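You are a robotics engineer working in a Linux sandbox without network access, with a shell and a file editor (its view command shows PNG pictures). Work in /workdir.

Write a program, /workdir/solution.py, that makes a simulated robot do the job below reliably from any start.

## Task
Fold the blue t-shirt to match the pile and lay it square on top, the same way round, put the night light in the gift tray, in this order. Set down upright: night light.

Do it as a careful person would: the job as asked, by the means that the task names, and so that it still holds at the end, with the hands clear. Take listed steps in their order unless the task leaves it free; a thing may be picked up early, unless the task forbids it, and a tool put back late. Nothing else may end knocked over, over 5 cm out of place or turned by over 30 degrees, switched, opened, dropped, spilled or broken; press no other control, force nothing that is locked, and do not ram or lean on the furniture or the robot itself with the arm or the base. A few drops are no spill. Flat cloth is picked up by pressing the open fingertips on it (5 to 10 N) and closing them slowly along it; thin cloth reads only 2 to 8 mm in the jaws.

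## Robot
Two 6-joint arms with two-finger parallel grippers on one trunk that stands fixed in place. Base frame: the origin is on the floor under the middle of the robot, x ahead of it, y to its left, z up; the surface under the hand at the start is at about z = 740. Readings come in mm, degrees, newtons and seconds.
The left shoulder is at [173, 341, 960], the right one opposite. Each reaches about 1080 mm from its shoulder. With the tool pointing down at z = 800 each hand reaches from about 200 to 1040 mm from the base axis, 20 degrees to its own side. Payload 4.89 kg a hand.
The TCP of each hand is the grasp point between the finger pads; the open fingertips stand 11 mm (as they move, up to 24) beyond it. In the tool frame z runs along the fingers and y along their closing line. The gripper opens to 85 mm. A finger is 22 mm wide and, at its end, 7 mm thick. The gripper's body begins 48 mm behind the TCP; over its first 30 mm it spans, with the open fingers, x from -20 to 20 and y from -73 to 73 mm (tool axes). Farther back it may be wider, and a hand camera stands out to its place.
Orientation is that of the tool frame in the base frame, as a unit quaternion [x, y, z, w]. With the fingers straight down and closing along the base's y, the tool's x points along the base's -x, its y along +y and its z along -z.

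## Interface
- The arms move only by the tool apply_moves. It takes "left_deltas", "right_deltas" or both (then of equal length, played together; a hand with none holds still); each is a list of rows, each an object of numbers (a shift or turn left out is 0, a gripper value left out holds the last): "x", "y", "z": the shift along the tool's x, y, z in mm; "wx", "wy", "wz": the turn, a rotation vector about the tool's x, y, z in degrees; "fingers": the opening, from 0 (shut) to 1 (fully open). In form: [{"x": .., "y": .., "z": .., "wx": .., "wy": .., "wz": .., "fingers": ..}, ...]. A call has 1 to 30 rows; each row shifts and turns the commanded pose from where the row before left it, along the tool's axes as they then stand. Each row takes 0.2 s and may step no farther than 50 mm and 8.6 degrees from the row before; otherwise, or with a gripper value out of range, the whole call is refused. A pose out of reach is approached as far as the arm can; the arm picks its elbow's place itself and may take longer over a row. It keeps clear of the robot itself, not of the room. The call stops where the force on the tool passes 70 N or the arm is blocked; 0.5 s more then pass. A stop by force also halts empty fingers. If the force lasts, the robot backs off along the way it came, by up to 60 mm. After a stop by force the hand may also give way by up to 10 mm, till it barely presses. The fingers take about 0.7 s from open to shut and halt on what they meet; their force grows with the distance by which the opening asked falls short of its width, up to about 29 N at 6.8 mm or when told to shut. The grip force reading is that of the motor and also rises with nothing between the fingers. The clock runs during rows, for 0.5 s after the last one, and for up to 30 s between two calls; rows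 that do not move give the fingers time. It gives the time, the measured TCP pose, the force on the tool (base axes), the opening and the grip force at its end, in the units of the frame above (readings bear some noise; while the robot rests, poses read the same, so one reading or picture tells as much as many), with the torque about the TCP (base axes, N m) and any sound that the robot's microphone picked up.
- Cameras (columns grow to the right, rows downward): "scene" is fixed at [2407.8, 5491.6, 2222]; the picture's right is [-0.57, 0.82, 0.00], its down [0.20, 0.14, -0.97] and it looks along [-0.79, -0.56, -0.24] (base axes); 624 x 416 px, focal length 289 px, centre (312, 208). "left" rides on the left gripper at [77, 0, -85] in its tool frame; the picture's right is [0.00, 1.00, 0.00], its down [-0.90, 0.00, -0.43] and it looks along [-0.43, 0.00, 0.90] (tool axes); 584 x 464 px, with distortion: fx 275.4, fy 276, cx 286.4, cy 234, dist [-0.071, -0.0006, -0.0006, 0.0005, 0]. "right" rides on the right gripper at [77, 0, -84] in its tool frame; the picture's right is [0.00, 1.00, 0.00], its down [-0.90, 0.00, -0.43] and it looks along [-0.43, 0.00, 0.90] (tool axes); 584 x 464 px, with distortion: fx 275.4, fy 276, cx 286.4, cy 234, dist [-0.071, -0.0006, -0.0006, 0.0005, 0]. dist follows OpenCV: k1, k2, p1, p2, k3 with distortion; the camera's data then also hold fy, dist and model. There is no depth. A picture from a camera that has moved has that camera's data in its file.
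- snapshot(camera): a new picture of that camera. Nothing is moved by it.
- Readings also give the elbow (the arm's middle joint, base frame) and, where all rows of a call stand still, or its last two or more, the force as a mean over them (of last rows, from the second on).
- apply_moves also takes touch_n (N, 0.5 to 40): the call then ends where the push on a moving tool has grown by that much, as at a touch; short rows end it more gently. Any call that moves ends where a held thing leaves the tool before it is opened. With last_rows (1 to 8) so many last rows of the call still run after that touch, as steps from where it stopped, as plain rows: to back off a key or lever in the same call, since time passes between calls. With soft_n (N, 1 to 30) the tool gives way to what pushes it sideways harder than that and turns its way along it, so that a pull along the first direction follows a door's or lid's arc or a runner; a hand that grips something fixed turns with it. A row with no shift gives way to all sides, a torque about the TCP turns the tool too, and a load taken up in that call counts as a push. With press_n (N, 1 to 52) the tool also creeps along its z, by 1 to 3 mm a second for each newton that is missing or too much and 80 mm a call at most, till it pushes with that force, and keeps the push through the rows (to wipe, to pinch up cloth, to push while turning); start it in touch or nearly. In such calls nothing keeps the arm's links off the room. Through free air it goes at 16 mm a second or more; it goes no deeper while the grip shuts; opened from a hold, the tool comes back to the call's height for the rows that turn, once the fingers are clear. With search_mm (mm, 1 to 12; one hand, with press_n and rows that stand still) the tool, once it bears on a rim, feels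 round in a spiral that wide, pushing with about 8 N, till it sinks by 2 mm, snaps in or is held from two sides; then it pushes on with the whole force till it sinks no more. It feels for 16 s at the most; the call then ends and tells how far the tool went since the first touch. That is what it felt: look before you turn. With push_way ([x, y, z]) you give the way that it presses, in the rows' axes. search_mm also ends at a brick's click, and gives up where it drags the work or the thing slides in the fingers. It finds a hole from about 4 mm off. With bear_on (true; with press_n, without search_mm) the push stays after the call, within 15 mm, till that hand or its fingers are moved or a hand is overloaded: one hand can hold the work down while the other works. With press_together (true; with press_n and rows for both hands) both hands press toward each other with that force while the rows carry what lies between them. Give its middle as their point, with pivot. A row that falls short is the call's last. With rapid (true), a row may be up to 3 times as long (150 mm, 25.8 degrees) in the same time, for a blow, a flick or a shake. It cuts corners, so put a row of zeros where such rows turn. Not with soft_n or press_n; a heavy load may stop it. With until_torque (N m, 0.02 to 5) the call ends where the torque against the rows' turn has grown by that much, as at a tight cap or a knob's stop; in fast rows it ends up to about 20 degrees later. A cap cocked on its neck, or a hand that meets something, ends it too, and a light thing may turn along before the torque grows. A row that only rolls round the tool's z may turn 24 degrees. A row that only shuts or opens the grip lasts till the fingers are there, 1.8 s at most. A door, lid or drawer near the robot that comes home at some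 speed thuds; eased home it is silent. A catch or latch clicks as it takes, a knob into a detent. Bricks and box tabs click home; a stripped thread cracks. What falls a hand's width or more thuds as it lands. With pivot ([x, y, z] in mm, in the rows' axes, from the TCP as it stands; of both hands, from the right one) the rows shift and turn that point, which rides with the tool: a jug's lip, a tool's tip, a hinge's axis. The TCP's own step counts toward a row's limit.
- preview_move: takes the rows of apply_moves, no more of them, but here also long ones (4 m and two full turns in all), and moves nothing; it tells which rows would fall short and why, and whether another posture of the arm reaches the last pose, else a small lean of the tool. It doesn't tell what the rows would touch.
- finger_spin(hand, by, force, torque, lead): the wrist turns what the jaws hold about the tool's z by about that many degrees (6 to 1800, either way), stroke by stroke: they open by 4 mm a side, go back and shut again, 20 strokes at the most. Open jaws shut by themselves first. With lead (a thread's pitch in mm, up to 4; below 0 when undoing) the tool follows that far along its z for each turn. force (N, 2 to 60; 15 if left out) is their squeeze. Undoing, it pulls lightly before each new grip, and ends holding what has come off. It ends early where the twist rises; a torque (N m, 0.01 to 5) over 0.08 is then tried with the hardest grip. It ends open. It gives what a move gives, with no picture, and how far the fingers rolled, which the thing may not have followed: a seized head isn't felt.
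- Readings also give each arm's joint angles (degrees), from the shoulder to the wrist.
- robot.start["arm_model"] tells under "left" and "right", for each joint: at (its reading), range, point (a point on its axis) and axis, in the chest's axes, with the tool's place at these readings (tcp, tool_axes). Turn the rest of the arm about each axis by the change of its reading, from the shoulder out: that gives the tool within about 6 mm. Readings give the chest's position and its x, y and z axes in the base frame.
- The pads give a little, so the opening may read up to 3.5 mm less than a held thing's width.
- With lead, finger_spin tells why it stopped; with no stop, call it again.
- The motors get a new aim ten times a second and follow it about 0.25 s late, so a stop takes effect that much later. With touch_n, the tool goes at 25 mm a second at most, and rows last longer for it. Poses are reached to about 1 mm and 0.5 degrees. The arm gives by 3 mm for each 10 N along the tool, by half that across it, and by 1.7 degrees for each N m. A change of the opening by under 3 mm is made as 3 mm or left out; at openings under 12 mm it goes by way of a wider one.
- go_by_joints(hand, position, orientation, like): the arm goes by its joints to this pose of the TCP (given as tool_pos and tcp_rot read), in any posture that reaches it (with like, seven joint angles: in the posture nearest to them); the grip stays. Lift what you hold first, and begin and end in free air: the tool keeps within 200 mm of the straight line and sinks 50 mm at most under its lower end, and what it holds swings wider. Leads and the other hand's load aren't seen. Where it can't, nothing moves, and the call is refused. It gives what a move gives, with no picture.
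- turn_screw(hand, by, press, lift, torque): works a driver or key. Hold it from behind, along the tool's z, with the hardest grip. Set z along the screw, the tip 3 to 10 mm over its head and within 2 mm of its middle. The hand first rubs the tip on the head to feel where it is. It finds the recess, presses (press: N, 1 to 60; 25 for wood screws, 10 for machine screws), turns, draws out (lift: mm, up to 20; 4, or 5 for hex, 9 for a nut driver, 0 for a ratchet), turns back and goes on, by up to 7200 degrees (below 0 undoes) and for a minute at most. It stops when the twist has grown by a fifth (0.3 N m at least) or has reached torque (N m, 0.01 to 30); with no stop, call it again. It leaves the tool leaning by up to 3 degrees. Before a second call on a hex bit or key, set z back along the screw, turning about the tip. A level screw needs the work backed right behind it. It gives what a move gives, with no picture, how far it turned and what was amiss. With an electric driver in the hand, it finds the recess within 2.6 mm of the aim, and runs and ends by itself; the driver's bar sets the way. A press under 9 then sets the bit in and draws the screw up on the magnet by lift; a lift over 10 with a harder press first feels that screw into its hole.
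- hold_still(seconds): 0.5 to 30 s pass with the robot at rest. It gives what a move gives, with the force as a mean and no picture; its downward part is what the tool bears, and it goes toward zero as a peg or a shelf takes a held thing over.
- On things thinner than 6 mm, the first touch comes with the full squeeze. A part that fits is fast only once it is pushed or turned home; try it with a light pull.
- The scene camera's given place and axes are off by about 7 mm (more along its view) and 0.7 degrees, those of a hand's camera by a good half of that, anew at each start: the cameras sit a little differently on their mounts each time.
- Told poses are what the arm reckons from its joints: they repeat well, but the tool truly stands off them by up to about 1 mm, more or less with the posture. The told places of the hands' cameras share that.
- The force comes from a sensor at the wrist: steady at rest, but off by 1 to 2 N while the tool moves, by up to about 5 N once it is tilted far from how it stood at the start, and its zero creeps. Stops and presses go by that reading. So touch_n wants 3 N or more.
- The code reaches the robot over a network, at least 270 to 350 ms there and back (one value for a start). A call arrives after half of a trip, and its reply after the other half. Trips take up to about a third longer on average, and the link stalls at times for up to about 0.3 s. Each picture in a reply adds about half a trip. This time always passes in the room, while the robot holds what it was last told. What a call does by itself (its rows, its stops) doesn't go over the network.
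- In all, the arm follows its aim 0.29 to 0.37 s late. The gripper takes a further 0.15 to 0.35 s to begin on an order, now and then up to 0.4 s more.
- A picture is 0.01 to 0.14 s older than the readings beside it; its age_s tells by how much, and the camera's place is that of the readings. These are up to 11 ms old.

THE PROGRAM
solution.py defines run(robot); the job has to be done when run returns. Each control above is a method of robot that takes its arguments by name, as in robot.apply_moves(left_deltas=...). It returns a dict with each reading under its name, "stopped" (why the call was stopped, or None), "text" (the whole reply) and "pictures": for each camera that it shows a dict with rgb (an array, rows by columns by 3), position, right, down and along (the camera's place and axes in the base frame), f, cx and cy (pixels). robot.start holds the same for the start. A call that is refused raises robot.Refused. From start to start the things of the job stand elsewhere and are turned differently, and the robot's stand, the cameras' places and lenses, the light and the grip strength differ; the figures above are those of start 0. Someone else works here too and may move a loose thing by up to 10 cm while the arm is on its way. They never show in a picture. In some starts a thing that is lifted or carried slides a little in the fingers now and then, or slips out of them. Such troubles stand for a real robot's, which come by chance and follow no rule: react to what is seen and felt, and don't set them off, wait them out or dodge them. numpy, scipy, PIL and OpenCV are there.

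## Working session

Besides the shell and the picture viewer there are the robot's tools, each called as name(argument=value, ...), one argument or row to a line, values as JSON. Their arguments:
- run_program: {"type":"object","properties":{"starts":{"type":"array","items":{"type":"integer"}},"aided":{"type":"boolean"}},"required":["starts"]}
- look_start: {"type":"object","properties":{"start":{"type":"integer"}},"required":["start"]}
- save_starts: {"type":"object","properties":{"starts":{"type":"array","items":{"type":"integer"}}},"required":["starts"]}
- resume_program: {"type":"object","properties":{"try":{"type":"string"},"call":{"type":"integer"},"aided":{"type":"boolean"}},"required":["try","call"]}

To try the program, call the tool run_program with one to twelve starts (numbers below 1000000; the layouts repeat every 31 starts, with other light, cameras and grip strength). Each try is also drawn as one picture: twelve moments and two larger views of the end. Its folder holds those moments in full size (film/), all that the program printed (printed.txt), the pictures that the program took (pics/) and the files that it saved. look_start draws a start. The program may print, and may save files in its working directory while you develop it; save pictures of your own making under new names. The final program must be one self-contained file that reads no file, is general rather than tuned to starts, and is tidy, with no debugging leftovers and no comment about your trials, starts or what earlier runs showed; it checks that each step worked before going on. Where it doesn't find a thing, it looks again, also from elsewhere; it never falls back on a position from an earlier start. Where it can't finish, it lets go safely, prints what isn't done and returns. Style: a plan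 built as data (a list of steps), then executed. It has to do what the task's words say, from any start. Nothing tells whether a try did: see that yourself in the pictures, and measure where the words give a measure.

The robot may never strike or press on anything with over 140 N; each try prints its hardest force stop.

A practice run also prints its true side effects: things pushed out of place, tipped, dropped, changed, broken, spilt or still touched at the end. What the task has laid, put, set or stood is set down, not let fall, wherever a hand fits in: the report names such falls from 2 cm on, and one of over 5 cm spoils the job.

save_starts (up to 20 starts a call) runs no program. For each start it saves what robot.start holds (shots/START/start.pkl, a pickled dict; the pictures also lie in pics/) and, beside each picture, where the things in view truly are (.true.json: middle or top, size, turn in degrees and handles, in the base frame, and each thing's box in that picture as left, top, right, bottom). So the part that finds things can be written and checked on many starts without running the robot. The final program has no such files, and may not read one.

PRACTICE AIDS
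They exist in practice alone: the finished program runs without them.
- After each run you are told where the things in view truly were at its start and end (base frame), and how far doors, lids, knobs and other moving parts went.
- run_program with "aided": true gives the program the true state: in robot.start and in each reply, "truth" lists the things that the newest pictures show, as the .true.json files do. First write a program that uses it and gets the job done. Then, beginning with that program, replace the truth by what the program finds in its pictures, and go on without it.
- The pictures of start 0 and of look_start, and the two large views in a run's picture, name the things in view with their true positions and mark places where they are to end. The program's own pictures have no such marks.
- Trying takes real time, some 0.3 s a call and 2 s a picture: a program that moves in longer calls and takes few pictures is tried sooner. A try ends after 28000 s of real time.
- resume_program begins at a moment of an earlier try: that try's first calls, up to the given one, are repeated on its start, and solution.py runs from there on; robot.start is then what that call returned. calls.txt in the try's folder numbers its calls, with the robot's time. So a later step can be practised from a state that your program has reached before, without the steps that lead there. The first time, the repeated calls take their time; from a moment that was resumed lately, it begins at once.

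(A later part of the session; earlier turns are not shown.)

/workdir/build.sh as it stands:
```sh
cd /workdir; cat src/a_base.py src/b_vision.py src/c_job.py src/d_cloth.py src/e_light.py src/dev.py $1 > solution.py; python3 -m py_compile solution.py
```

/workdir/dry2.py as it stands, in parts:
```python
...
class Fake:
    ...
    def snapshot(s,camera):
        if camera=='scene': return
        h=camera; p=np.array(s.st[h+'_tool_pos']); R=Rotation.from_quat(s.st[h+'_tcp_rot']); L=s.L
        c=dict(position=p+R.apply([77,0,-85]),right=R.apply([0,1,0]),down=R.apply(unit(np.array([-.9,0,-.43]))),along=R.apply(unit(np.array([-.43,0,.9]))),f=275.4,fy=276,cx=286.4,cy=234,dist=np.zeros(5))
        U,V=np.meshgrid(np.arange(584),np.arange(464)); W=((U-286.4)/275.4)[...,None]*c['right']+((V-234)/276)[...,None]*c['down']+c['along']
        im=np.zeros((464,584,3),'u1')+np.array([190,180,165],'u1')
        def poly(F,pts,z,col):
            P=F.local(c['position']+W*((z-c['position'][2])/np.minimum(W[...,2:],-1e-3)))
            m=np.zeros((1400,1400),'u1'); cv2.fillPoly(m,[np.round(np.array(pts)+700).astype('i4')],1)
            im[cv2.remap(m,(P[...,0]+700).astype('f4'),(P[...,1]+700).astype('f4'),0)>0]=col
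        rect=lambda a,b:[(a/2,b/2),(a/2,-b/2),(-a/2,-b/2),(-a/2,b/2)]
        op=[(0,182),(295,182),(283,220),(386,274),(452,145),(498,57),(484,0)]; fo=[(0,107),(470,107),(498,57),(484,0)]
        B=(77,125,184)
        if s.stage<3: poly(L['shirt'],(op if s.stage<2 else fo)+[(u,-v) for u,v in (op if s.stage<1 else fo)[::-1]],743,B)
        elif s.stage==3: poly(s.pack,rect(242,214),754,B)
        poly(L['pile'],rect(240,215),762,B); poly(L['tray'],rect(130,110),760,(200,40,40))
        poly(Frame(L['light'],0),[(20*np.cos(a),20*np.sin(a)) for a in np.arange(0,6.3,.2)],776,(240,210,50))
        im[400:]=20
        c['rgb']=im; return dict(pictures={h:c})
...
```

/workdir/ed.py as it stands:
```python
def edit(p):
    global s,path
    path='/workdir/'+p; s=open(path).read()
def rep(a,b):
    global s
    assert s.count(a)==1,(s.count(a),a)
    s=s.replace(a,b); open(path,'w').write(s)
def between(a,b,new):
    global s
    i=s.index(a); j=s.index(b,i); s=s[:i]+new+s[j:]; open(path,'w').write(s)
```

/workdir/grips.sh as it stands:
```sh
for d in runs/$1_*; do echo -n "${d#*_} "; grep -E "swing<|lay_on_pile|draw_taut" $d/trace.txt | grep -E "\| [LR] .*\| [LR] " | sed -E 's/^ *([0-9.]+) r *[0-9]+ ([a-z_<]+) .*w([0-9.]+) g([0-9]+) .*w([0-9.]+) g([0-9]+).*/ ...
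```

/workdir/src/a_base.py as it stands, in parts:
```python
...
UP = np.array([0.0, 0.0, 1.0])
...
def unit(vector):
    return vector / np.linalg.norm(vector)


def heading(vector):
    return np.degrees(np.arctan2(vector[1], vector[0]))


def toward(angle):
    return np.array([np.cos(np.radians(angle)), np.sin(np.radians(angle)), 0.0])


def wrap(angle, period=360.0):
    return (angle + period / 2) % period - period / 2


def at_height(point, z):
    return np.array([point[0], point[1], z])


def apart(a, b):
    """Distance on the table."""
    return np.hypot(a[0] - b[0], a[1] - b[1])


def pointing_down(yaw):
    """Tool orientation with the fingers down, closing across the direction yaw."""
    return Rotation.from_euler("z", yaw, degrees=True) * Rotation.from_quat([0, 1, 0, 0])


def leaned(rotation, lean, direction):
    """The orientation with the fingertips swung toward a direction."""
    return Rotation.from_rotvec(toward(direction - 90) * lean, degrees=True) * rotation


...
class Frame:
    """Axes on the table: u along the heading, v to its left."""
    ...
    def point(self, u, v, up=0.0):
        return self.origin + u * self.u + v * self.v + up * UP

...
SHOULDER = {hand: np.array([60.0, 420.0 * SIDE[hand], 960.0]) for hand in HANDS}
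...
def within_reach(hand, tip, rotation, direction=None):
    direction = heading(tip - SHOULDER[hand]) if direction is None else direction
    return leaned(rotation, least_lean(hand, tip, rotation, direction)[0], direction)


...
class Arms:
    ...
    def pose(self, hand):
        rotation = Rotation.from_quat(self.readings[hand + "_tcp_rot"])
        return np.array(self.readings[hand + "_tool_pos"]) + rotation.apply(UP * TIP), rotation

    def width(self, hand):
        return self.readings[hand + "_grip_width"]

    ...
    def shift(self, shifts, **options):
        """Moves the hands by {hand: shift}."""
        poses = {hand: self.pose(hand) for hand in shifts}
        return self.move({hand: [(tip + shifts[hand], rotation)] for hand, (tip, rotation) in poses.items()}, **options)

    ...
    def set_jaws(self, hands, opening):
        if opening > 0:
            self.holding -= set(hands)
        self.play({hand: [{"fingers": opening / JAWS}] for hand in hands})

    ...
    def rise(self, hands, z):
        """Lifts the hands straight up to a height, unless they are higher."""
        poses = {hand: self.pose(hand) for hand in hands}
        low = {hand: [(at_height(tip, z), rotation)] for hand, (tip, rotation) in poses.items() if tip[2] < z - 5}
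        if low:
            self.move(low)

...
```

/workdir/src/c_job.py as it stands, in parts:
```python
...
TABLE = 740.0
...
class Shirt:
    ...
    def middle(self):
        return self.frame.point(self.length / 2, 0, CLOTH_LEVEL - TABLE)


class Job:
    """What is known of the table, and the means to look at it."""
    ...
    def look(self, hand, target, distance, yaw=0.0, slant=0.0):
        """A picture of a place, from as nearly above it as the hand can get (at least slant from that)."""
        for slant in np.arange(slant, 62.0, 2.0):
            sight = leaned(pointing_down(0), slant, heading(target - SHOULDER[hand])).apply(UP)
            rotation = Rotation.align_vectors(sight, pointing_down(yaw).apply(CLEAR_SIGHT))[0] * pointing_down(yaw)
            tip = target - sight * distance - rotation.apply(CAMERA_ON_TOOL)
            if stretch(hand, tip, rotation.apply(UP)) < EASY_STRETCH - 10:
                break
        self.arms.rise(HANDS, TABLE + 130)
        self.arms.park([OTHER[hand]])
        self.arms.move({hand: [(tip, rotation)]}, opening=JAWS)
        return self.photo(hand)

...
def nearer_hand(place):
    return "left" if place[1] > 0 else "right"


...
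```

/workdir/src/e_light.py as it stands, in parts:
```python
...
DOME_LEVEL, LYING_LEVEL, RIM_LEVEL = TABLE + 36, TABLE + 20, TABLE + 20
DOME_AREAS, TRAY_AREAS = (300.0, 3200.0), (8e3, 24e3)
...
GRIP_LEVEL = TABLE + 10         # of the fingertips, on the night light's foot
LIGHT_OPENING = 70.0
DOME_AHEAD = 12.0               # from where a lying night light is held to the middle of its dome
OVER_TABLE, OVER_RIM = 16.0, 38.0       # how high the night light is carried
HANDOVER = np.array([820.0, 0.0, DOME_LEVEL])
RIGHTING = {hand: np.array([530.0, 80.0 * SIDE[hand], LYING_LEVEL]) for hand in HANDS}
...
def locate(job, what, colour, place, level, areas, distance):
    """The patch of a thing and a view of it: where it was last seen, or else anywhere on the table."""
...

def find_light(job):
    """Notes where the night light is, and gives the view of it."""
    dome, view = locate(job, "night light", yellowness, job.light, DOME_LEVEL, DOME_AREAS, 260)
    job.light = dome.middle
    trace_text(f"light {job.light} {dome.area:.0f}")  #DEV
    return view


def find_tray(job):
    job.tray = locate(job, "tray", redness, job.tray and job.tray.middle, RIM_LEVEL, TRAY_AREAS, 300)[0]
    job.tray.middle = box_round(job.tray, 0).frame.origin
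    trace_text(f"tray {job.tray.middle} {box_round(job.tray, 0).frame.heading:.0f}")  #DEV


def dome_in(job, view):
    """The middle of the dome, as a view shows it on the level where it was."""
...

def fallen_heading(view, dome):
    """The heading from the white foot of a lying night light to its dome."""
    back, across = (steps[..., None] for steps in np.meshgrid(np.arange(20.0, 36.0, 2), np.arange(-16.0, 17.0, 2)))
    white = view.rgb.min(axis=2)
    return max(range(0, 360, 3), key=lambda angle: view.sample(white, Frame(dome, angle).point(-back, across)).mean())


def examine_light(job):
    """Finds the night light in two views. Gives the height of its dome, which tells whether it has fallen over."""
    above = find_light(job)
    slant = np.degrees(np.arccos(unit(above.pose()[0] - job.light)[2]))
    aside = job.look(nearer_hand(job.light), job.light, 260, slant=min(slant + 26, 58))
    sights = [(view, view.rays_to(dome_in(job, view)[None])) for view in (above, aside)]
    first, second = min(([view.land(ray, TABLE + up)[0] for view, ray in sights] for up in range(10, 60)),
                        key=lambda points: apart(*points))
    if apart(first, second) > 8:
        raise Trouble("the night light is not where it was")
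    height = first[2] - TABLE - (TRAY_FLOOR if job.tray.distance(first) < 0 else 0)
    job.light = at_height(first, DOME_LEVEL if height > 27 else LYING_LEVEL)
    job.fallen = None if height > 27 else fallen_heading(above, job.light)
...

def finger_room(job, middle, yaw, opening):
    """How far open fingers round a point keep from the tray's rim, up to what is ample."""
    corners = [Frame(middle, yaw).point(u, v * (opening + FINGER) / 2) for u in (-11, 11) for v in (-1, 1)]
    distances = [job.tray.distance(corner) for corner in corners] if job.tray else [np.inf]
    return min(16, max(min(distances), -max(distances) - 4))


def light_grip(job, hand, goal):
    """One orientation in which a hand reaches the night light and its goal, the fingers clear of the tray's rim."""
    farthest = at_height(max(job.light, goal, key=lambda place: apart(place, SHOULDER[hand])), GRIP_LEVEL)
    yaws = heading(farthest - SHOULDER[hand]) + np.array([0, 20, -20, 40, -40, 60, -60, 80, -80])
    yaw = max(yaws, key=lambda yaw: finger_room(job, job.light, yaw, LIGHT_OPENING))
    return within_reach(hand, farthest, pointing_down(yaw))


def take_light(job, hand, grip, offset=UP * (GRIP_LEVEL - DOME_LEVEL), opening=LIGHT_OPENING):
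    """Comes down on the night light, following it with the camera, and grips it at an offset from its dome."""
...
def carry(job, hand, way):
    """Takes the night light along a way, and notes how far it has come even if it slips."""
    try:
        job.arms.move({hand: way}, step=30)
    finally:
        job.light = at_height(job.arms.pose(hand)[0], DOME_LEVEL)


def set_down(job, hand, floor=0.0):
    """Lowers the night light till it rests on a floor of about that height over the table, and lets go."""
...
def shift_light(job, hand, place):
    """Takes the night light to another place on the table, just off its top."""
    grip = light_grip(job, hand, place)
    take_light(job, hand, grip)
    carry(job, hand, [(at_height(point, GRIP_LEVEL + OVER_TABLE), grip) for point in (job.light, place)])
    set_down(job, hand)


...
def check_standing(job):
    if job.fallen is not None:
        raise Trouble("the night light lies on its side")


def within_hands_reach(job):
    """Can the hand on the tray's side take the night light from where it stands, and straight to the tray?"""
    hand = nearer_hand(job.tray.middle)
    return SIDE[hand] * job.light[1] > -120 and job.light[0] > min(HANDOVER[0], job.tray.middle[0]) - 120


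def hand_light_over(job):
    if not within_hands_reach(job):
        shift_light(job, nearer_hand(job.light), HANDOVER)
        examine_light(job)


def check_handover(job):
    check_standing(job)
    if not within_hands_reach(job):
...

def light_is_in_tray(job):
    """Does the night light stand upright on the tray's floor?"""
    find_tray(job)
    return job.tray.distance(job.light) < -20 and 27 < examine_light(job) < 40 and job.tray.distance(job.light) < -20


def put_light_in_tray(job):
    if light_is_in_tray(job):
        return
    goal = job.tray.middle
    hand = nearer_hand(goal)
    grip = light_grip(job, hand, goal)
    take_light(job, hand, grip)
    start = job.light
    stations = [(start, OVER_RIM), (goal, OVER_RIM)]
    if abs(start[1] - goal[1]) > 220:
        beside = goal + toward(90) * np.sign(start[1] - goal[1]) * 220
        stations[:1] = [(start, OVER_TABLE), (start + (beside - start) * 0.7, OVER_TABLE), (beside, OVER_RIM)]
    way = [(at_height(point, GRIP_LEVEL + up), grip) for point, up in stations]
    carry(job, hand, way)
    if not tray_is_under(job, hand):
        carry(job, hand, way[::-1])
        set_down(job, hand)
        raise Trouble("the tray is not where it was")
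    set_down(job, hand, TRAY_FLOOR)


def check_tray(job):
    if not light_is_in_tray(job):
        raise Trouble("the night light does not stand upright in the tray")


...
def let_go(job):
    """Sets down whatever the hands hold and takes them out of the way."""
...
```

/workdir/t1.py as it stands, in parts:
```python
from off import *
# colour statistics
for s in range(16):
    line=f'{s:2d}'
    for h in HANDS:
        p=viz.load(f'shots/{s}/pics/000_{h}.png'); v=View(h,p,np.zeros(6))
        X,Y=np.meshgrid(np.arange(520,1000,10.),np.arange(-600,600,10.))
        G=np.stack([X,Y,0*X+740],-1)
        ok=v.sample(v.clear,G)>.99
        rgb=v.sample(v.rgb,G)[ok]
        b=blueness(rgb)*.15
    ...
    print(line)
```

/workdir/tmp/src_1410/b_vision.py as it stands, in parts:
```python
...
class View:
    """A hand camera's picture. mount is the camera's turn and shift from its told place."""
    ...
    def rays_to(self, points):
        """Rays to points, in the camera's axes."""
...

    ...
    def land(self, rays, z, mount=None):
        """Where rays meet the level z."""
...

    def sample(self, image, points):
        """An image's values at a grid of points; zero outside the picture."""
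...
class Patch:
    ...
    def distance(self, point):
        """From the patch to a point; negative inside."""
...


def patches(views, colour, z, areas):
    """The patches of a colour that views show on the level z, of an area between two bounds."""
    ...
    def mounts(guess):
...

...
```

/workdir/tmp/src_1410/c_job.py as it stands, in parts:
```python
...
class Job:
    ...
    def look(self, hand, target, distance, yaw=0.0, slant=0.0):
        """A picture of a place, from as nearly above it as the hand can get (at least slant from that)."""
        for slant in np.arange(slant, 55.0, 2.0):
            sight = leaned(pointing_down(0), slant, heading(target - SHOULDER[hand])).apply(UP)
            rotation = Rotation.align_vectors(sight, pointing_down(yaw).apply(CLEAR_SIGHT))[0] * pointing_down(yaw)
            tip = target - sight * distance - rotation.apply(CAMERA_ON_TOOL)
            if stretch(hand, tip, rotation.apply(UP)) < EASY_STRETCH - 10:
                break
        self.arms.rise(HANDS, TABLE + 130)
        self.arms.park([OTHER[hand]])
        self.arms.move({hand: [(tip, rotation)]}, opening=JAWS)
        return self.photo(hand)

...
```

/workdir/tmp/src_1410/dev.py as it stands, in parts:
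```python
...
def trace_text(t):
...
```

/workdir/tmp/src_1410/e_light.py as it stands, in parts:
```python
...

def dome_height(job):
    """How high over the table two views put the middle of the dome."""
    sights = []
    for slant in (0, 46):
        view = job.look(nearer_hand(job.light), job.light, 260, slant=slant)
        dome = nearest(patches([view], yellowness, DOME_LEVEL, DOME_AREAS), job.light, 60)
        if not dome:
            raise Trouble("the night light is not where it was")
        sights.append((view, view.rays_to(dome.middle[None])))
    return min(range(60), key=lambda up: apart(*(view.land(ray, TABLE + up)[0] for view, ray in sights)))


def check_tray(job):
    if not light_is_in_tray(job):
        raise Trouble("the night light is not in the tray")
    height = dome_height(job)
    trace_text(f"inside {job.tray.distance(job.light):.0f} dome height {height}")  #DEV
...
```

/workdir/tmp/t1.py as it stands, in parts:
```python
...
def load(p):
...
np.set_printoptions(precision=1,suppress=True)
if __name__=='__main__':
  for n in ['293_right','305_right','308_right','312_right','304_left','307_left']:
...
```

```bash
cd /workdir; cat runs/049_start99/printed.txt; cut -c1-190 runs/049_start99/trace.txt
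```

```text
Done.
   == have the night light upright
 465.2 r1022 overviews<find_anywhere | L [ 561.  241. 1180.] F[ 1.  1. -2.] w85.2 g0 | R [ 560. -241. 1181.] F[ 0. -1. -0.] w84.8 g0  
         TRUE {'centre': [585.0, 285.0, 768.0], 'size': [40.0, 40.0, 56.0], 'yaw': -135.0, 'tilt': 0, 'foot_top_z': [740.0, 796.0]}
         TRUE {'centre': [585.0, 285.0, 768.0], 'size': [40.0, 40.0, 56.0], 'yaw': -135.0, 'tilt': 0, 'foot_top_z': [740.0, 796.0]}
 470.0 r1029 overviews<find_anywhere | L [ 640.  379. 1150.] F[ 1.  1. -1.] w85.2 g0 | R [ 640. -379. 1151.] F[ 1. -1.  0.] w84.8 g0  
         TRUE {'centre': [585.0, 285.0, 768.0], 'size': [40.0, 40.0, 56.0], 'yaw': -135.0, 'tilt': 0, 'foot_top_z': [740.0, 796.0]}
         TRUE {'centre': [585.0, 285.0, 768.0], 'size': [40.0, 40.0, 56.0], 'yaw': -135.0, 'tilt': 0, 'foot_top_z': [740.0, 796.0]}
 474.3 r1037 park<look              | L [ 480.  430. 1020.] F[ 1.  0. -0.] w85.2 g0  
 477.1 r1040 look<find              | R [ 922. -485.  949.] F[ 1. -1.  1.] w84.8 g0  
         TRUE {'centre': [585.0, 285.0, 768.0], 'size': [40.0, 40.0, 56.0], 'yaw': -135.0, 'tilt': 0, 'foot_top_z': [740.0, 796.0]}
   tray [ 916.1 -490.4  760. ] -24
 482.0 r1047 overviews<find_anywhere | L [ 561.  240. 1180.] F[ 1.  0. -1.] w85.2 g0 | R [ 562. -240. 1180.] F[ 1. -1.  0.] w84.8 g0  
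         TRUE {'centre': [585.0, 285.0, 768.0], 'size': [40.0, 40.0, 56.0], 'yaw': -135.0, 'tilt': 0, 'foot_top_z': [740.0, 796.0]}
         TRUE {'centre': [585.0, 285.0, 768.0], 'size': [40.0, 40.0, 56.0], 'yaw': -135.0, 'tilt': 0, 'foot_top_z': [740.0, 796.0]}
 486.0 r1053 park<look              | R [ 480. -430. 1019.] F[ 1. -0.  0.] w84.8 g0  
 488.3 r1055 look<find              | L [640. 286. 916.] F[ 0.  1. -0.] w85.2 g0  
         TRUE {'centre': [585.0, 285.0, 768.0], 'size': [40.0, 40.0, 56.0], 'yaw': -135.0, 'tilt': 0, 'foot_top_z': [740.0, 796.0]}
   light [584.6 287.9 776. ] 756
 490.9 r1058 look<examine_light     | L [575. 304. 926.] F[ 2.  0. -2.] w85.2 g0  
         TRUE {'centre': [585.0, 285.0, 768.0], 'size': [40.0, 40.0, 56.0], 'yaw': -135.0, 'tilt': 0, 'foot_top_z': [740.0, 796.0]}
   dome [584.6 287.9 776. ] 756
   dome [583.  288.2 776. ] 957
   examined [584.6 287.9 776. ] slant 0 miss 0.2 height 33.0 fallen None
   == bring the night light within reach
 493.9 r1064 take_light<shift_light | L [585. 288. 880.] F[ 2.  1. -1.] w70.4 g0  
         TRUE {'centre': [585.0, 285.0, 768.0], 'size': [40.0, 40.0, 56.0], 'yaw': -135.0, 'tilt': 0, 'foot_top_z': [740.0, 796.0]}
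   dome [584.2 287.6 776. ] 865
 496.1 r1069 take_light<shift_light | L [583. 288. 815.] F[ 2.  1. -1.] w70.4 g0  
         TRUE {'centre': [580.0, 379.0, 768.0], 'size': [40.0, 40.0, 56.0], 'yaw': -138.0, 'tilt': 0, 'foot_top_z': [740.0, 796.0]}
   dome [580.3 380.3 776. ] 1092
 498.6 r1073 take_light<shift_light | L [582. 381. 816.] F[ 1.  1. -1.] w70.4 g0  
         TRUE {'centre': [580.0, 379.0, 768.0], 'size': [40.0, 40.0, 56.0], 'yaw': -138.0, 'tilt': 0, 'foot_top_z': [740.0, 796.0]}
   dome [580.1 381.8 776. ] 991
 503.1 r1078 take_light<shift_light | L [580. 382. 750.] F[ 1.  0. -1.] w70.4 g0 {'touch_n': 6} 
 505.5 r1081 set_jaws<take_light    | L [580. 382. 750.] F[ 1.  0. -1.] w40.0 g19  
 509.9 r1087 carry<shift_light      | L [819.  -1. 768.] F[ 1.  1. -2.] w40.0 g20  
 511.7 r1090 set_down<shift_light   | L [820.  -0. 755.] F[ 1.  1. -1.] w40.0 g20 {'touch_n': 4} 
 514.0 r1092 set_down<shift_light   | L [820.  -0. 750.] F[ 1.  0. -1.] w40.0 g20 {'touch_n': 4} stopped in row 7 (left hand): the force on the tool changed by as much as was asked; the comm
 515.5 r1094 set_jaws<set_down      | L [820.  -0. 750.] F[ 1.  0. -1.] w57.6 g0  
 517.1 r1096 rise<set_down          | L [820.  -1. 870.] F[ 1.  1. -1.] w57.6 g0  
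 520.9 r1099 park<look              | L [ 481.  430. 1020.] F[ 1.  0. -2.] w85.2 g0  
 524.7 r1103 look<find              | R [841. -20. 924.] F[ 1. -1.  0.] w84.8 g0  
         TRUE {'centre': [821.0, -2.0, 768.0], 'size': [40.0, 40.0, 56.0], 'yaw': -138.0, 'tilt': 0, 'foot_top_z': [740.0, 796.0]}
   light [819.6  -0.5 776. ] 757
 527.2 r1107 look<examine_light     | R [783. -51. 914.] F[ 1. -2. -0.] w84.8 g0  
         TRUE {'centre': [821.0, -2.0, 768.0], 'size': [40.0, 40.0, 56.0], 'yaw': -138.0, 'tilt': 0, 'foot_top_z': [740.0, 796.0]}
   dome [819.6  -0.5 776. ] 757
   dome [818.1  -2.7 776. ] 1232
   examined [820.6   0.1 776. ] slant 16 miss 1.1 height 32.0 fallen None
   == stand the night light in the tray
 532.2 r1112 look<find              | R [ 923. -484.  950.] F[ 1. -2. -0.] w84.8 g0  
         TRUE {'centre': [821.0, -2.0, 768.0], 'size': [40.0, 40.0, 56.0], 'yaw': -138.0, 'tilt': 0, 'foot_top_z': [740.0, 796.0]}
   tray [ 915.8 -490.5  760. ] -24
 537.2 r1119 take_light<put_light_in_tray | R [822.  -2. 879.] F[ 0. -0.  0.] w70.0 g0  
         TRUE {'centre': [821.0, -2.0, 768.0], 'size': [40.0, 40.0, 56.0], 'yaw': -138.0, 'tilt': 0, 'foot_top_z': [740.0, 796.0]}
   dome [819.8  -0.6 776. ] 804
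 540.3 r1124 take_light<put_light_in_tray | R [819.   0. 814.] F[ 0. -0.  1.] w70.0 g0  
         TRUE {'centre': [821.0, -2.0, 768.0], 'size': [40.0, 40.0, 56.0], 'yaw': -138.0, 'tilt': 0, 'foot_top_z': [740.0, 796.0]}
   dome [820.5  -1.4 776. ] 973
 544.6 r1131 take_light<put_light_in_tray | R [820.  -2. 751.] F[ 1. -0. -1.] w70.0 g0 {'touch_n': 6} 
 546.6 r1135 set_jaws<take_light    | R [820.  -1. 751.] F[ 0. -0.  0.] w39.3 g20  
 551.5 r1147 carry<put_light_in_tray | R [ 917. -490.  787.] F[ 1. -1. -0.] w39.3 g20  
         TRUE {'centre': [918.0, -490.0, 804.0], 'size': [40.0, 40.0, 56.0], 'yaw': -138.0, 'tilt': 0, 'foot_top_z': [776.0, 832.0]}
   under 44 1.00
 554.6 r1154 set_down<put_light_in_tray | R [ 917. -491.  759.] F[-0. -0.  0.] w39.3 g20 {'touch_n': 4} 
 556.8 r1159 set_down<put_light_in_tray | R [ 917. -491.  754.] F[ 1. -0.  1.] w39.3 g20 {'touch_n': 4} stopped in row 7 (right hand): the force on the tool changed by as much as was asked; 
 558.5 r1162 set_jaws<set_down      | R [ 917. -491.  754.] F[ 1. -0.  0.] w57.1 g0  
 560.0 r1164 rise<set_down          | R [ 917. -490.  869.] F[ 1. -1.  0.] w57.1 g0  
 561.8 r1167 look<find              | R [ 920. -486.  949.] F[ 0.  0. -1.] w85.2 g0  
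         TRUE {'centre': [918.0, -490.0, 772.0], 'size': [40.0, 40.0, 56.0], 'yaw': -138.0, 'tilt': 0, 'foot_top_z': [744.0, 800.0]}
   tray [ 915.8 -490.4  760. ] -24
 563.8 r1171 look<find              | R [ 933. -487.  927.] F[ 1. -0.  0.] w85.2 g0  
         TRUE {'centre': [918.0, -490.0, 772.0], 'size': [40.0, 40.0, 56.0], 'yaw': -138.0, 'tilt': 0, 'foot_top_z': [744.0, 800.0]}
   light [ 917.6 -489.8  776. ] 890
 566.5 r1177 look<examine_light     | R [ 867. -482.  917.] F[ 1. -2. -0.] w85.2 g0  
         TRUE {'centre': [918.0, -490.0, 772.0], 'size': [40.0, 40.0, 56.0], 'yaw': -138.0, 'tilt': 0, 'foot_top_z': [744.0, 800.0]}
   dome [ 917.6 -489.8  776. ] 890
   dome [ 919.  -490.1  776. ] 1389
   examined [ 917.1 -489.8  776. ] slant 16 miss 0.3 height 34.0 fallen None
 568.5 r1180 set_jaws<let_go        | L [ 481.  431. 1021.] F[ 0.  0. -1.] w85.2 g0  
 569.6 r1182 set_jaws<let_go        | R [ 867. -481.  917.] F[ 1. -2.  0.] w85.2 g0  
 572.4 r1184 park<let_go            | R [ 480. -430. 1019.] F[ 0.  1. -1.] w85.2 g0  
```

```bash
cd /workdir; cat > x10.py <<'E'

PLAN=PLAN[-3:]
_init=Job.__init__
def _ini(self,robot):
    _init(self,robot)
    self.mounts={'left': np.array([ 0.1, -0.4,  0.1,  0.8,  1.1, -2.7]), 'right': np.array([-0.2,  0.5,  0.5, -2.6,  1.1,  2.1])}
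    if LAST:
        self.arms.readings=LAST[0].arms.readings; self.light=LAST[0].light; self.tray=LAST[0].tray
    LAST[:]=[self]
LAST=[]
Job.__init__=_ini
def _photo(self, hand):
    r=self.robot.snapshot(camera=hand)
    for t in r.get('truth') or []:
        if t['name']=='night light': trace_text('      TRUE %s yaw %s tilt %s'%(t['centre'],t['yaw'],t['tilt']))
    return View(hand, r["pictures"][hand], self.mounts[hand])
Job.photo=_photo
def topple(job,place,head,hand='right'):
    find_tray(job); find_light(job)
    if job.light[1]>120: shift_light(job,'left',HANDOVER)
    grip=light_grip(job,hand,RIGHTING[hand]); take_light(job,hand,grip)
    carry(job,hand,[(at_height(p,GRIP_LEVEL+38),grip) for p in (job.light,HANDOVER,RIGHTING[hand])]); set_down(job,hand)
    yaw=heading(job.light-SHOULDER[hand])
    first,last=(leaned(pointing_down(yaw),lean,yaw) for lean in (-58,32))
    take_light(job,hand,last,last.apply(UP)*9-UP*12)
    tip=job.arms.pose(hand)[0]+UP*26
    carry(job,hand,[(tip,last),(tip,first)]); set_down(job,hand)
    examine_light(job)
    turn=wrap(head-job.fallen); y0=job.fallen if abs(turn)<=90 else wrap(job.fallen+180*np.sign(-turn)*0)
    y0=wrap(job.fallen)
    if abs(wrap(y0+turn))>120: y0=wrap(y0+90*np.sign(-turn))  # by its ends
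    if ENDS: y0=wrap(job.fallen+(90 if abs(wrap(job.fallen+90+turn))<=90 else -90))
    off=UP*(GRIP_LEVEL-LYING_LEVEL)-toward(job.fallen)*9
    take_light(job,hand,pointing_down(y0),off,76)
    g=within_reach(hand,at_height(place,GRIP_LEVEL),pointing_down(y0+turn))
    carry(job,hand,[(job.light+off+UP*38,pointing_down(y0)),(at_height(HANDOVER,GRIP_LEVEL+38),pointing_down(y0+turn/2)),(at_height(place,GRIP_LEVEL+38),g)])
    job.arms.shift({hand:-UP*42},step=2,touch_n=4); job.arms.set_jaws([hand],job.arms.width(hand)+8); job.arms.rise([hand],TABLE+130)
_run=run
T=Frame(np.array([915.8,-490.4,740]),-24)
CASES=[((951,-391),-110,False),(T.point(10,0),50,False),(T.point(0,37),-24,True),(T.point(0,77),156,True)]
def run(robot):
    global ENDS
    job=Job(robot)
    for place,head,ENDS in CASES:
        trace_text(f'######## {place} {head}')
        try: topple(LAST[0],place,head)
        except Trouble as t:
            trace_text(f'HARNESS {t}'); let_go(LAST[0])
        trace_text('######## go')
        _run(robot)
E
bash build.sh x10.py
```

```text
(no output)
```

resume_program(
  try="046_start99",
  call=225,
  aided=true,
)

```text
start 99: the program crashed; ended at 571 s after 57 calls; force stops 0; side effects: none; picture: runs/050_start99/film.png
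truly, at the start (base frame, mm): blue t-shirt middle [723.0, -110.0, 742.0], its own corners (two of the hem, then the upper outer ends) [[458.0, -285.0, 742.0], [469.0, 79.0, 742.0], [858.0, 161.0, 743.0], [842.0, -388.0, 743.0]], the middle of its top edge [947.0, -116.0, 742.0], 100% lying open; night light middle [575.0, 305.0, 768.0], turned -136.0 degrees; works tray top [915.0, -490.0, 744.0], turned -114.0 degrees; folded blue t-shirt middle [567.0, -495.0, 771.0], turned -91.0 degrees; folded blue t-shirt middle [565.0, -504.0, 750.0], turned -94.0 degrees
truly, at the end (base frame, mm): blue t-shirt middle [556.0, -485.0, 792.0], its own corners (two of the hem, then the upper outer ends) [[679.0, -433.0, 791.0], [680.0, -513.0, 793.0], [559.0, -444.0, 786.0], [549.0, -527.0, 791.0]], the middle of its top edge [667.0, -484.0, 788.0], 29% lying open; night light middle [550.0, -74.0, 760.0], turned -44.0 degrees; works tray top [915.0, -490.0, 744.0], turned -114.0 degrees
Traceback (most recent call last):
  File "solution.py", line 1479, in run
    try: topple(LAST[0],place,head)
         ~~~~~~^^^^^^^^^^^^^^^^^^^^
  File "solution.py", line 1462, in topple
    turn=wrap(head-job.fallen); y0=job.fallen if abs(turn)<=90 else wrap(job.fallen+180*np.sign(-turn)*0)
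              ~~~~^~~~~~~~~~~
TypeError: unsupported operand type(s) for -: 'int' and 'NoneType'
```

```bash
cd /workdir; cat runs/050_start99/printed.txt; grep -vE "park<|rise<|look<|overviews|^   dome|^   light" runs/050_start99/trace.txt | sed -E 's/ r *[0-9]+ / /; s/stopped in row.*/STOP/; s/\{.touch_n.: (.)\}/t\1/; s/ +/ /g' | uniq | cut -c1-130 | head -150
```

```text
Traceback (most recent call last):
  File "solution.py", line 1479, in run
    try: topple(LAST[0],place,head)
         ~~~~~~^^^^^^^^^^^^^^^^^^^^
  File "solution.py", line 1462, in topple
    turn=wrap(head-job.fallen); y0=job.fallen if abs(turn)<=90 else wrap(job.fallen+180*np.sign(-turn)*0)
              ~~~~^~~~~~~~~~~
TypeError: unsupported operand type(s) for -: 'int' and 'NoneType'
 ######## (951, -391) -110
 TRUE [585.0, 285.0, 768.0] yaw -135.0 tilt 0
 tray [ 915.9 -490.3 760. ] -24
 TRUE [585.0, 285.0, 768.0] yaw -135.0 tilt 0
 489.9 take_light<shift_light | L [585. 287. 881.] F[ 2. 0. -1.] w70.4 g0 
 TRUE [585.0, 285.0, 768.0] yaw -135.0 tilt 0
 492.1 take_light<shift_light | L [585. 288. 815.] F[ 1. 1. -1.] w70.4 g0 
 TRUE [580.0, 372.0, 768.0] yaw -138.0 tilt 0
 494.3 take_light<shift_light | L [582. 367. 815.] F[ 2. 1. -1.] w70.4 g0 
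 TRUE [580.0, 379.0, 768.0] yaw -138.0 tilt 0
 496.2 take_light<shift_light | L [581. 382. 814.] F[ 1. 0. -2.] w70.4 g0 
 TRUE [580.0, 379.0, 768.0] yaw -138.0 tilt 0
 500.5 take_light<shift_light | L [580. 382. 750.] F[ 1. 1. -1.] w70.4 g0 t6 
 502.9 set_jaws<take_light | L [580. 382. 750.] F[ 1. 1. -0.] w40.0 g19 
 507.5 carry<shift_light | L [821. 1. 766.] F[ 1. 2. -1.] w40.0 g20 
 509.0 set_down<shift_light | L [821. 1. 755.] F[ 2. 0. -1.] w40.0 g19 t4 
 511.1 set_down<shift_light | L [821. 1. 751.] F[ 1. 1. -0.] w40.0 g20 t4 STOP
 512.6 set_jaws<set_down | L [821. 1. 751.] F[ 1. 1. -1.] w57.6 g0 
 522.3 take_light<topple | R [822. -1. 880.] F[ 1. -1. 1.] w70.0 g0 
 TRUE [822.0, 0.0, 768.0] yaw -138.0 tilt 0
 525.4 take_light<topple | R [820. 1. 815.] F[ 1. -1. -0.] w70.0 g0 
 TRUE [822.0, 0.0, 768.0] yaw -138.0 tilt 0
 529.7 take_light<topple | R [821. 1. 749.] F[-0. -0. 0.] w70.0 g0 t6 
 531.7 set_jaws<take_light | R [822. 1. 749.] F[-1. -0. 0.] w39.3 g20 
 535.6 carry<topple | R [530. -81. 787.] F[ 1. 0. -1.] w39.3 g20 
 538.4 set_down<topple | R [531. -80. 755.] F[ 0. -1. -0.] w39.3 g20 t4 
 540.6 set_down<topple | R [530. -80. 749.] F[ 0. -0. 0.] w39.3 g20 t4 STOP
 542.2 set_jaws<set_down | R [530. -80. 749.] F[ 0. -0. 0.] w57.1 g0 
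 545.8 take_light<topple | R [534. -78. 887.] F[ 1. -3. -0.] w70.4 g0 
 TRUE [531.0, -80.0, 768.0] yaw -138.0 tilt 0
 547.9 take_light<topple | R [534. -78. 821.] F[ 2. -2. 1.] w70.4 g0 
 TRUE [531.0, -80.0, 768.0] yaw -138.0 tilt 0
 552.2 take_light<topple | R [536. -77. 756.] F[ 1. -2. 1.] w70.4 g0 t6 
 554.0 set_jaws<take_light | R [536. -77. 757.] F[ 1. -2. 1.] w39.6 g20 
 557.8 carry<topple | R [536. -76. 782.] F[-1. 2. 1.] w39.6 g20 
 560.1 set_down<topple | R [536. -77. 755.] F[-1. 1. 1.] w39.6 g20 t4 
 561.7 set_down<topple | R [536. -77. 754.] F[-1. 1. 2.] w39.6 g20 t4 STOP
 563.5 set_jaws<set_down | R [536. -77. 754.] F[-1. 1. 1.] w57.6 g0 
 TRUE [550.0, -74.0, 760.0] yaw -44.0 tilt 94
 examined [557.5 -65.2 776. ] slant 5 miss 1.0 height 31.0 fallen None
```

```bash
cd /workdir; ls runs/050_start99/pics/*.png | tail -3; python3 - <<'E'
from PIL import Image
import glob
fs=sorted(glob.glob('runs/050_start99/pics/*.png'))[-2:]+sorted(glob.glob('runs/049_start99/pics/*.png'))[-2:]
ims=[Image.open(f).crop((216,100,356,210)).resize((560,440),Image.BICUBIC) for f in fs]
W=Image.new('RGB',(1120,880))
for i,m in enumerate(ims): W.paste(m,(560*(i%2),440*(i//2)))
W.save('tmp/m1.png')
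E
```

```text
runs/050_start99/pics/318_right.png
runs/050_start99/pics/328_right.png
runs/050_start99/pics/330_right.png
```

View /workdir/tmp/m1.png

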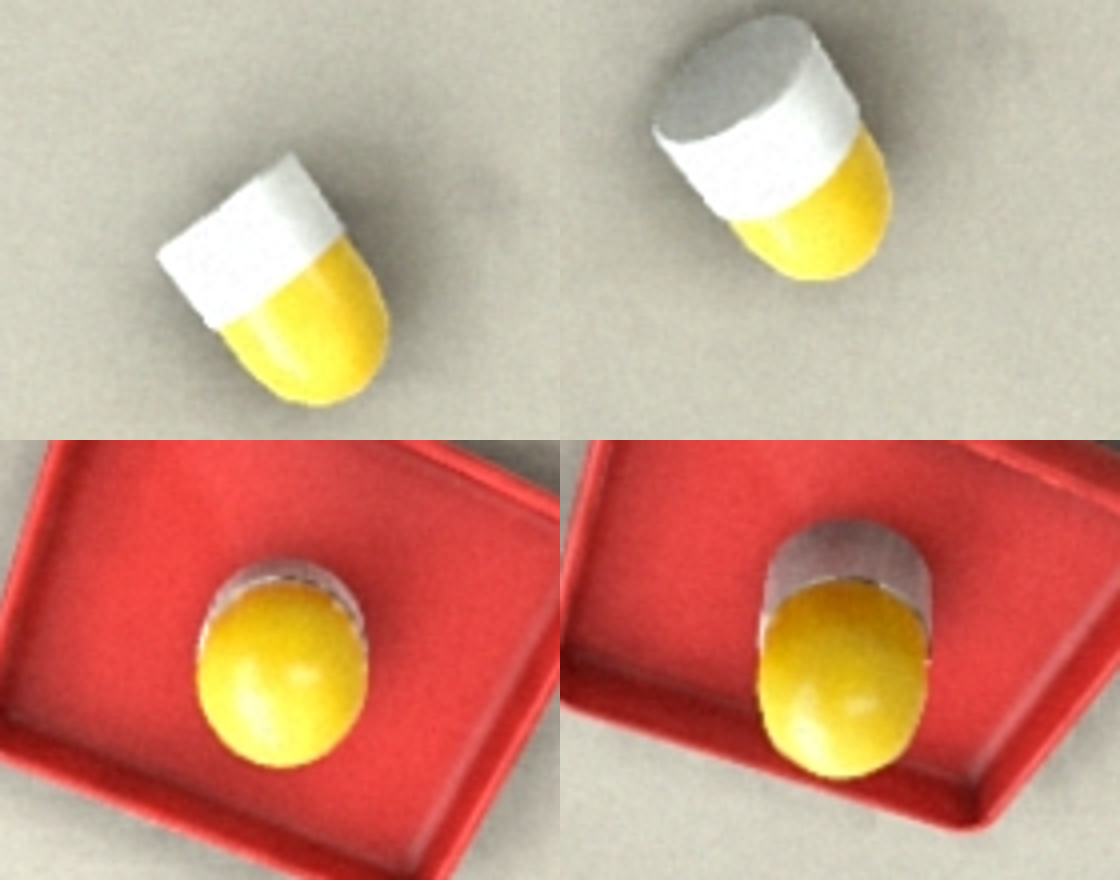

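```bash
cd /workdir; cat > tmp/t2.py <<'E'
exec(open('/workdir/tmp/t1.py').read().split("if __name__")[0])
import glob
from multiprocessing import Pool
def score(view,dome):
    white=view.rgb.min(axis=2)
    back, across = (s[..., None] for s in np.meshgrid(np.arange(19.0, 33.0, 2), np.arange(-14.0, 15.0, 2)))
    sc=[view.sample(white, Frame(dome, a).point(-back, across)).mean() for a in range(0,360,3)]
    ring=np.array([[dome+toward(a)*r for a in range(0,360,5)] for r in (50,70,90,110)])
    bg=view.sample(white,ring)
    return max(sc),np.percentile(bg,90),3*int(np.argmax(sc))
def one(p):
    j=json.load(open(p+'.json'))
    if not 950<j['position'][2]<1050: return
    v=load(p)
    f=[q for q in patches([v],yellowness,776,(300,3200)) if q.whole and 235<np.linalg.norm(q.middle-v.told_place)<300 and unit(v.rays_to(q.middle[None])[0])[2]>0.93]
    if f:
        s=score(v,f[0].middle); sl=np.degrees(np.arccos(unit(v.told_place-f[0].middle)[2]))
        return (round(s[0]/s[1],2),round(s[0]),round(s[1]),s[2],round(sl),p[14:],f[0].middle.round())
if __name__=='__main__':
    ps=[p[:-4] for r in ('034','041','043','046','050') for p in glob.glob(f'/workdir/runs/{r}_*/pics/*t.png')]
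    R=sorted([r for r in Pool(8).map(one,ps) if r],key=lambda r:r[0])
    print(len(R)); 
    for r in R[:3]+R[-16:]: print(r)
    print(np.percentile([r[2] for r in R],[0,10,50,90,100]))
E
time python3 tmp/t2.py
```

```text
392
(np.float32(0.34), 61, 178, 39, 4, '041_start102/pics/242_right', array([ 830., -438.,  776.]))
(np.float32(0.34), 65, 190, 42, 4, '041_start102/pics/244_right', array([ 831., -438.,  776.]))
(np.float32(0.34), 68, 196, 39, 3, '041_start93/pics/239_right', array([ 822., -310.,  776.]))
(np.float32(0.9), 168, 186, 48, 1, '046_start79/pics/051_left', array([670., 557., 776.]))
(np.float32(0.9), 142, 158, 51, 1, '046_start124/pics/034_left', array([774., 485., 776.]))
(np.float32(0.9), 160, 177, 45, 2, '046_start124/pics/213_left', array([774., 485., 776.]))
(np.float32(0.9), 151, 167, 48, 2, '046_start124/pics/037_left', array([774., 485., 776.]))
(np.float32(0.9), 166, 185, 42, 0, '046_start51/pics/213_left', array([595., 365., 776.]))
(np.float32(0.91), 143, 157, 48, 0, '034_start17/pics/197_left', array([672., 566., 776.]))
(np.float32(0.91), 160, 176, 51, 1, '034_start17/pics/050_left', array([672., 566., 776.]))
(np.float32(0.91), 154, 170, 45, 1, '034_start18/pics/036_left', array([729., 391., 776.]))
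(np.float32(0.91), 157, 173, 54, 0, '043_start48/pics/231_left', array([669., 563., 776.]))
(np.float32(0.91), 166, 183, 42, 1, '043_start127/pics/218_left', array([719., 501., 776.]))
(np.float32(0.91), 175, 191, 48, 1, '046_start131/pics/050_left', array([775., 510., 776.]))
(np.float32(0.91), 175, 192, 51, 1, '046_start131/pics/213_left', array([775., 509., 776.]))
(np.float32(0.91), 155, 169, 48, 1, '046_start81/pics/213_left', array([665., 555., 776.]))
(np.float32(0.91), 149, 163, 51, 0, '046_start81/pics/051_left', array([664., 554., 776.]))
(np.float32(1.27), 250, 197, 51, 5, '050_start99/pics/328_right', array([555., -66., 776.]))
(np.float32(1.29), 246, 192, 51, 30, '050_start99/pics/330_right', array([553., -68., 776.]))
[135.  165.1 184.  202.  248. ]
real	2m27.402s
user	3m48.172s
sys	0m54.329s
```

```bash
cd /workdir; python3 - <<'E'
exec(open('ed.py').read())
edit('src/e_light.py')
rep('DOME_AHEAD = 12.0','DOME_AHEAD = 10.0')
between('def find_light(job):','def find_tray','''def fallen_heading(view, dome):
    """The heading from foot to dome if the night light lies: only then its white foot outshines the table."""
    white, angles = view.rgb.min(axis=2), range(0, 360, 3)
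    back, across = (steps[..., None] for steps in np.meshgrid(np.arange(19.0, 33.0, 2), np.arange(-14.0, 15.0, 2)))
    feet = [view.sample(white, Frame(dome, angle).point(-back, across)).mean() for angle in angles]
    around = np.array([[dome + toward(angle) * radius for angle in angles] for radius in (50, 70, 90, 110)])
    trace_text(f"foot {max(feet):.0f} table {np.percentile(view.sample(white, around), 90):.0f}")  #DEV
    return angles[np.argmax(feet)] if max(feet) > np.percentile(view.sample(white, around), 90) else None


def find_light(job):
    """Notes where the night light is, and whether it has fallen over."""
    dome, view = locate(job, "night light", yellowness, job.light, DOME_LEVEL, DOME_AREAS, 260)
    job.fallen = fallen_heading(view, dome.middle)
    job.light = view.land(view.rays_to(dome.middle[None]), DOME_LEVEL if job.fallen is None else LYING_LEVEL)[0]
    trace_text(f"light {job.light} {dome.area:.0f} fallen {job.fallen}")  #DEV


''')
between('def fallen_heading(view, dome):\n    """The heading from the white','def finger_room','')
s=open('src/e_light.py').read().replace('examine_light(job)','find_light(job)'); open('src/e_light.py','w').write(s)
edit('src/e_light.py')
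between('def light_is_in_tray','def put_light_in_tray','''def dome_height(job):
    """How high over the table two views put the middle of the dome."""
    views = [job.look(nearer_hand(job.light), job.light, 260, slant=slant) for slant in (0, 46)]
    sights = [(view, view.rays_to(dome_in(job, view)[None])) for view in views]
    height = min(range(60), key=lambda up: apart(*(view.land(ray, TABLE + up)[0] for view, ray in sights)))  #DEV
    trace_text(f"dome height {height}")  #DEV
    return min(range(60), key=lambda up: apart(*(view.land(ray, TABLE + up)[0] for view, ray in sights)))


def light_is_in_tray(job):
    """Does the night light stand on the tray's floor, neither lying nor tipped on the rim?"""
    find_tray(job)
    return job.fallen is None and job.tray.distance(job.light) < -20 and dome_height(job) < 44


''')
rep('''def check_tray(job):
''','''def check_tray(job):
    find_light(job)
''')
rep('''    if not within_hands_reach(job):
        shift_light(job, nearer_hand(job.light), HANDOVER)
        find_light(job)


def check_handover(job):
    check_standing(job)''','''    if not within_hands_reach(job):
        shift_light(job, nearer_hand(job.light), HANDOVER)
        find_light(job)


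def check_handover(job):
    check_standing(job)''')
edit('src/c_job.py')
rep('np.arange(slant, 62.0, 2.0)','np.arange(slant, 55.0, 2.0)')
edit('x10.py')
rep('examine_light','find_light')
E
bash build.sh x10.py
```

```text
(no output)
```

resume_program(
  try="046_start99",
  call=225,
  aided=true,
)

```text
start 99: the program ran to its end; ended at 1158 s after 344 calls; force stops 0; side effects: none; picture: runs/051_start99/film.png
truly, at the start (base frame, mm): blue t-shirt middle [723.0, -110.0, 742.0], its own corners (two of the hem, then the upper outer ends) [[458.0, -285.0, 742.0], [469.0, 79.0, 742.0], [858.0, 161.0, 743.0], [842.0, -388.0, 743.0]], the middle of its top edge [947.0, -116.0, 742.0], 100% lying open; night light middle [575.0, 305.0, 768.0], turned -136.0 degrees; works tray top [915.0, -490.0, 744.0], turned -114.0 degrees; folded blue t-shirt middle [567.0, -495.0, 771.0], turned -91.0 degrees; folded blue t-shirt middle [565.0, -504.0, 750.0], turned -94.0 degrees
truly, at the end (base frame, mm): blue t-shirt middle [556.0, -485.0, 792.0], its own corners (two of the hem, then the upper outer ends) [[679.0, -433.0, 791.0], [680.0, -513.0, 793.0], [559.0, -444.0, 786.0], [549.0, -527.0, 791.0]], the middle of its top edge [667.0, -484.0, 788.0], 29% lying open; night light middle [928.0, -484.0, 772.0], turned -10.0 degrees; works tray top [915.0, -490.0, 744.0], turned -114.0 degrees; folded blue t-shirt middle [568.0, -494.0, 771.0], turned -91.0 degrees; folded blue t-shirt middle [565.0, -503.0, 750.0], turned -93.0 degrees
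Done.
have the night light upright: the right hand lost its hold
Done.
Done.
Done.
```

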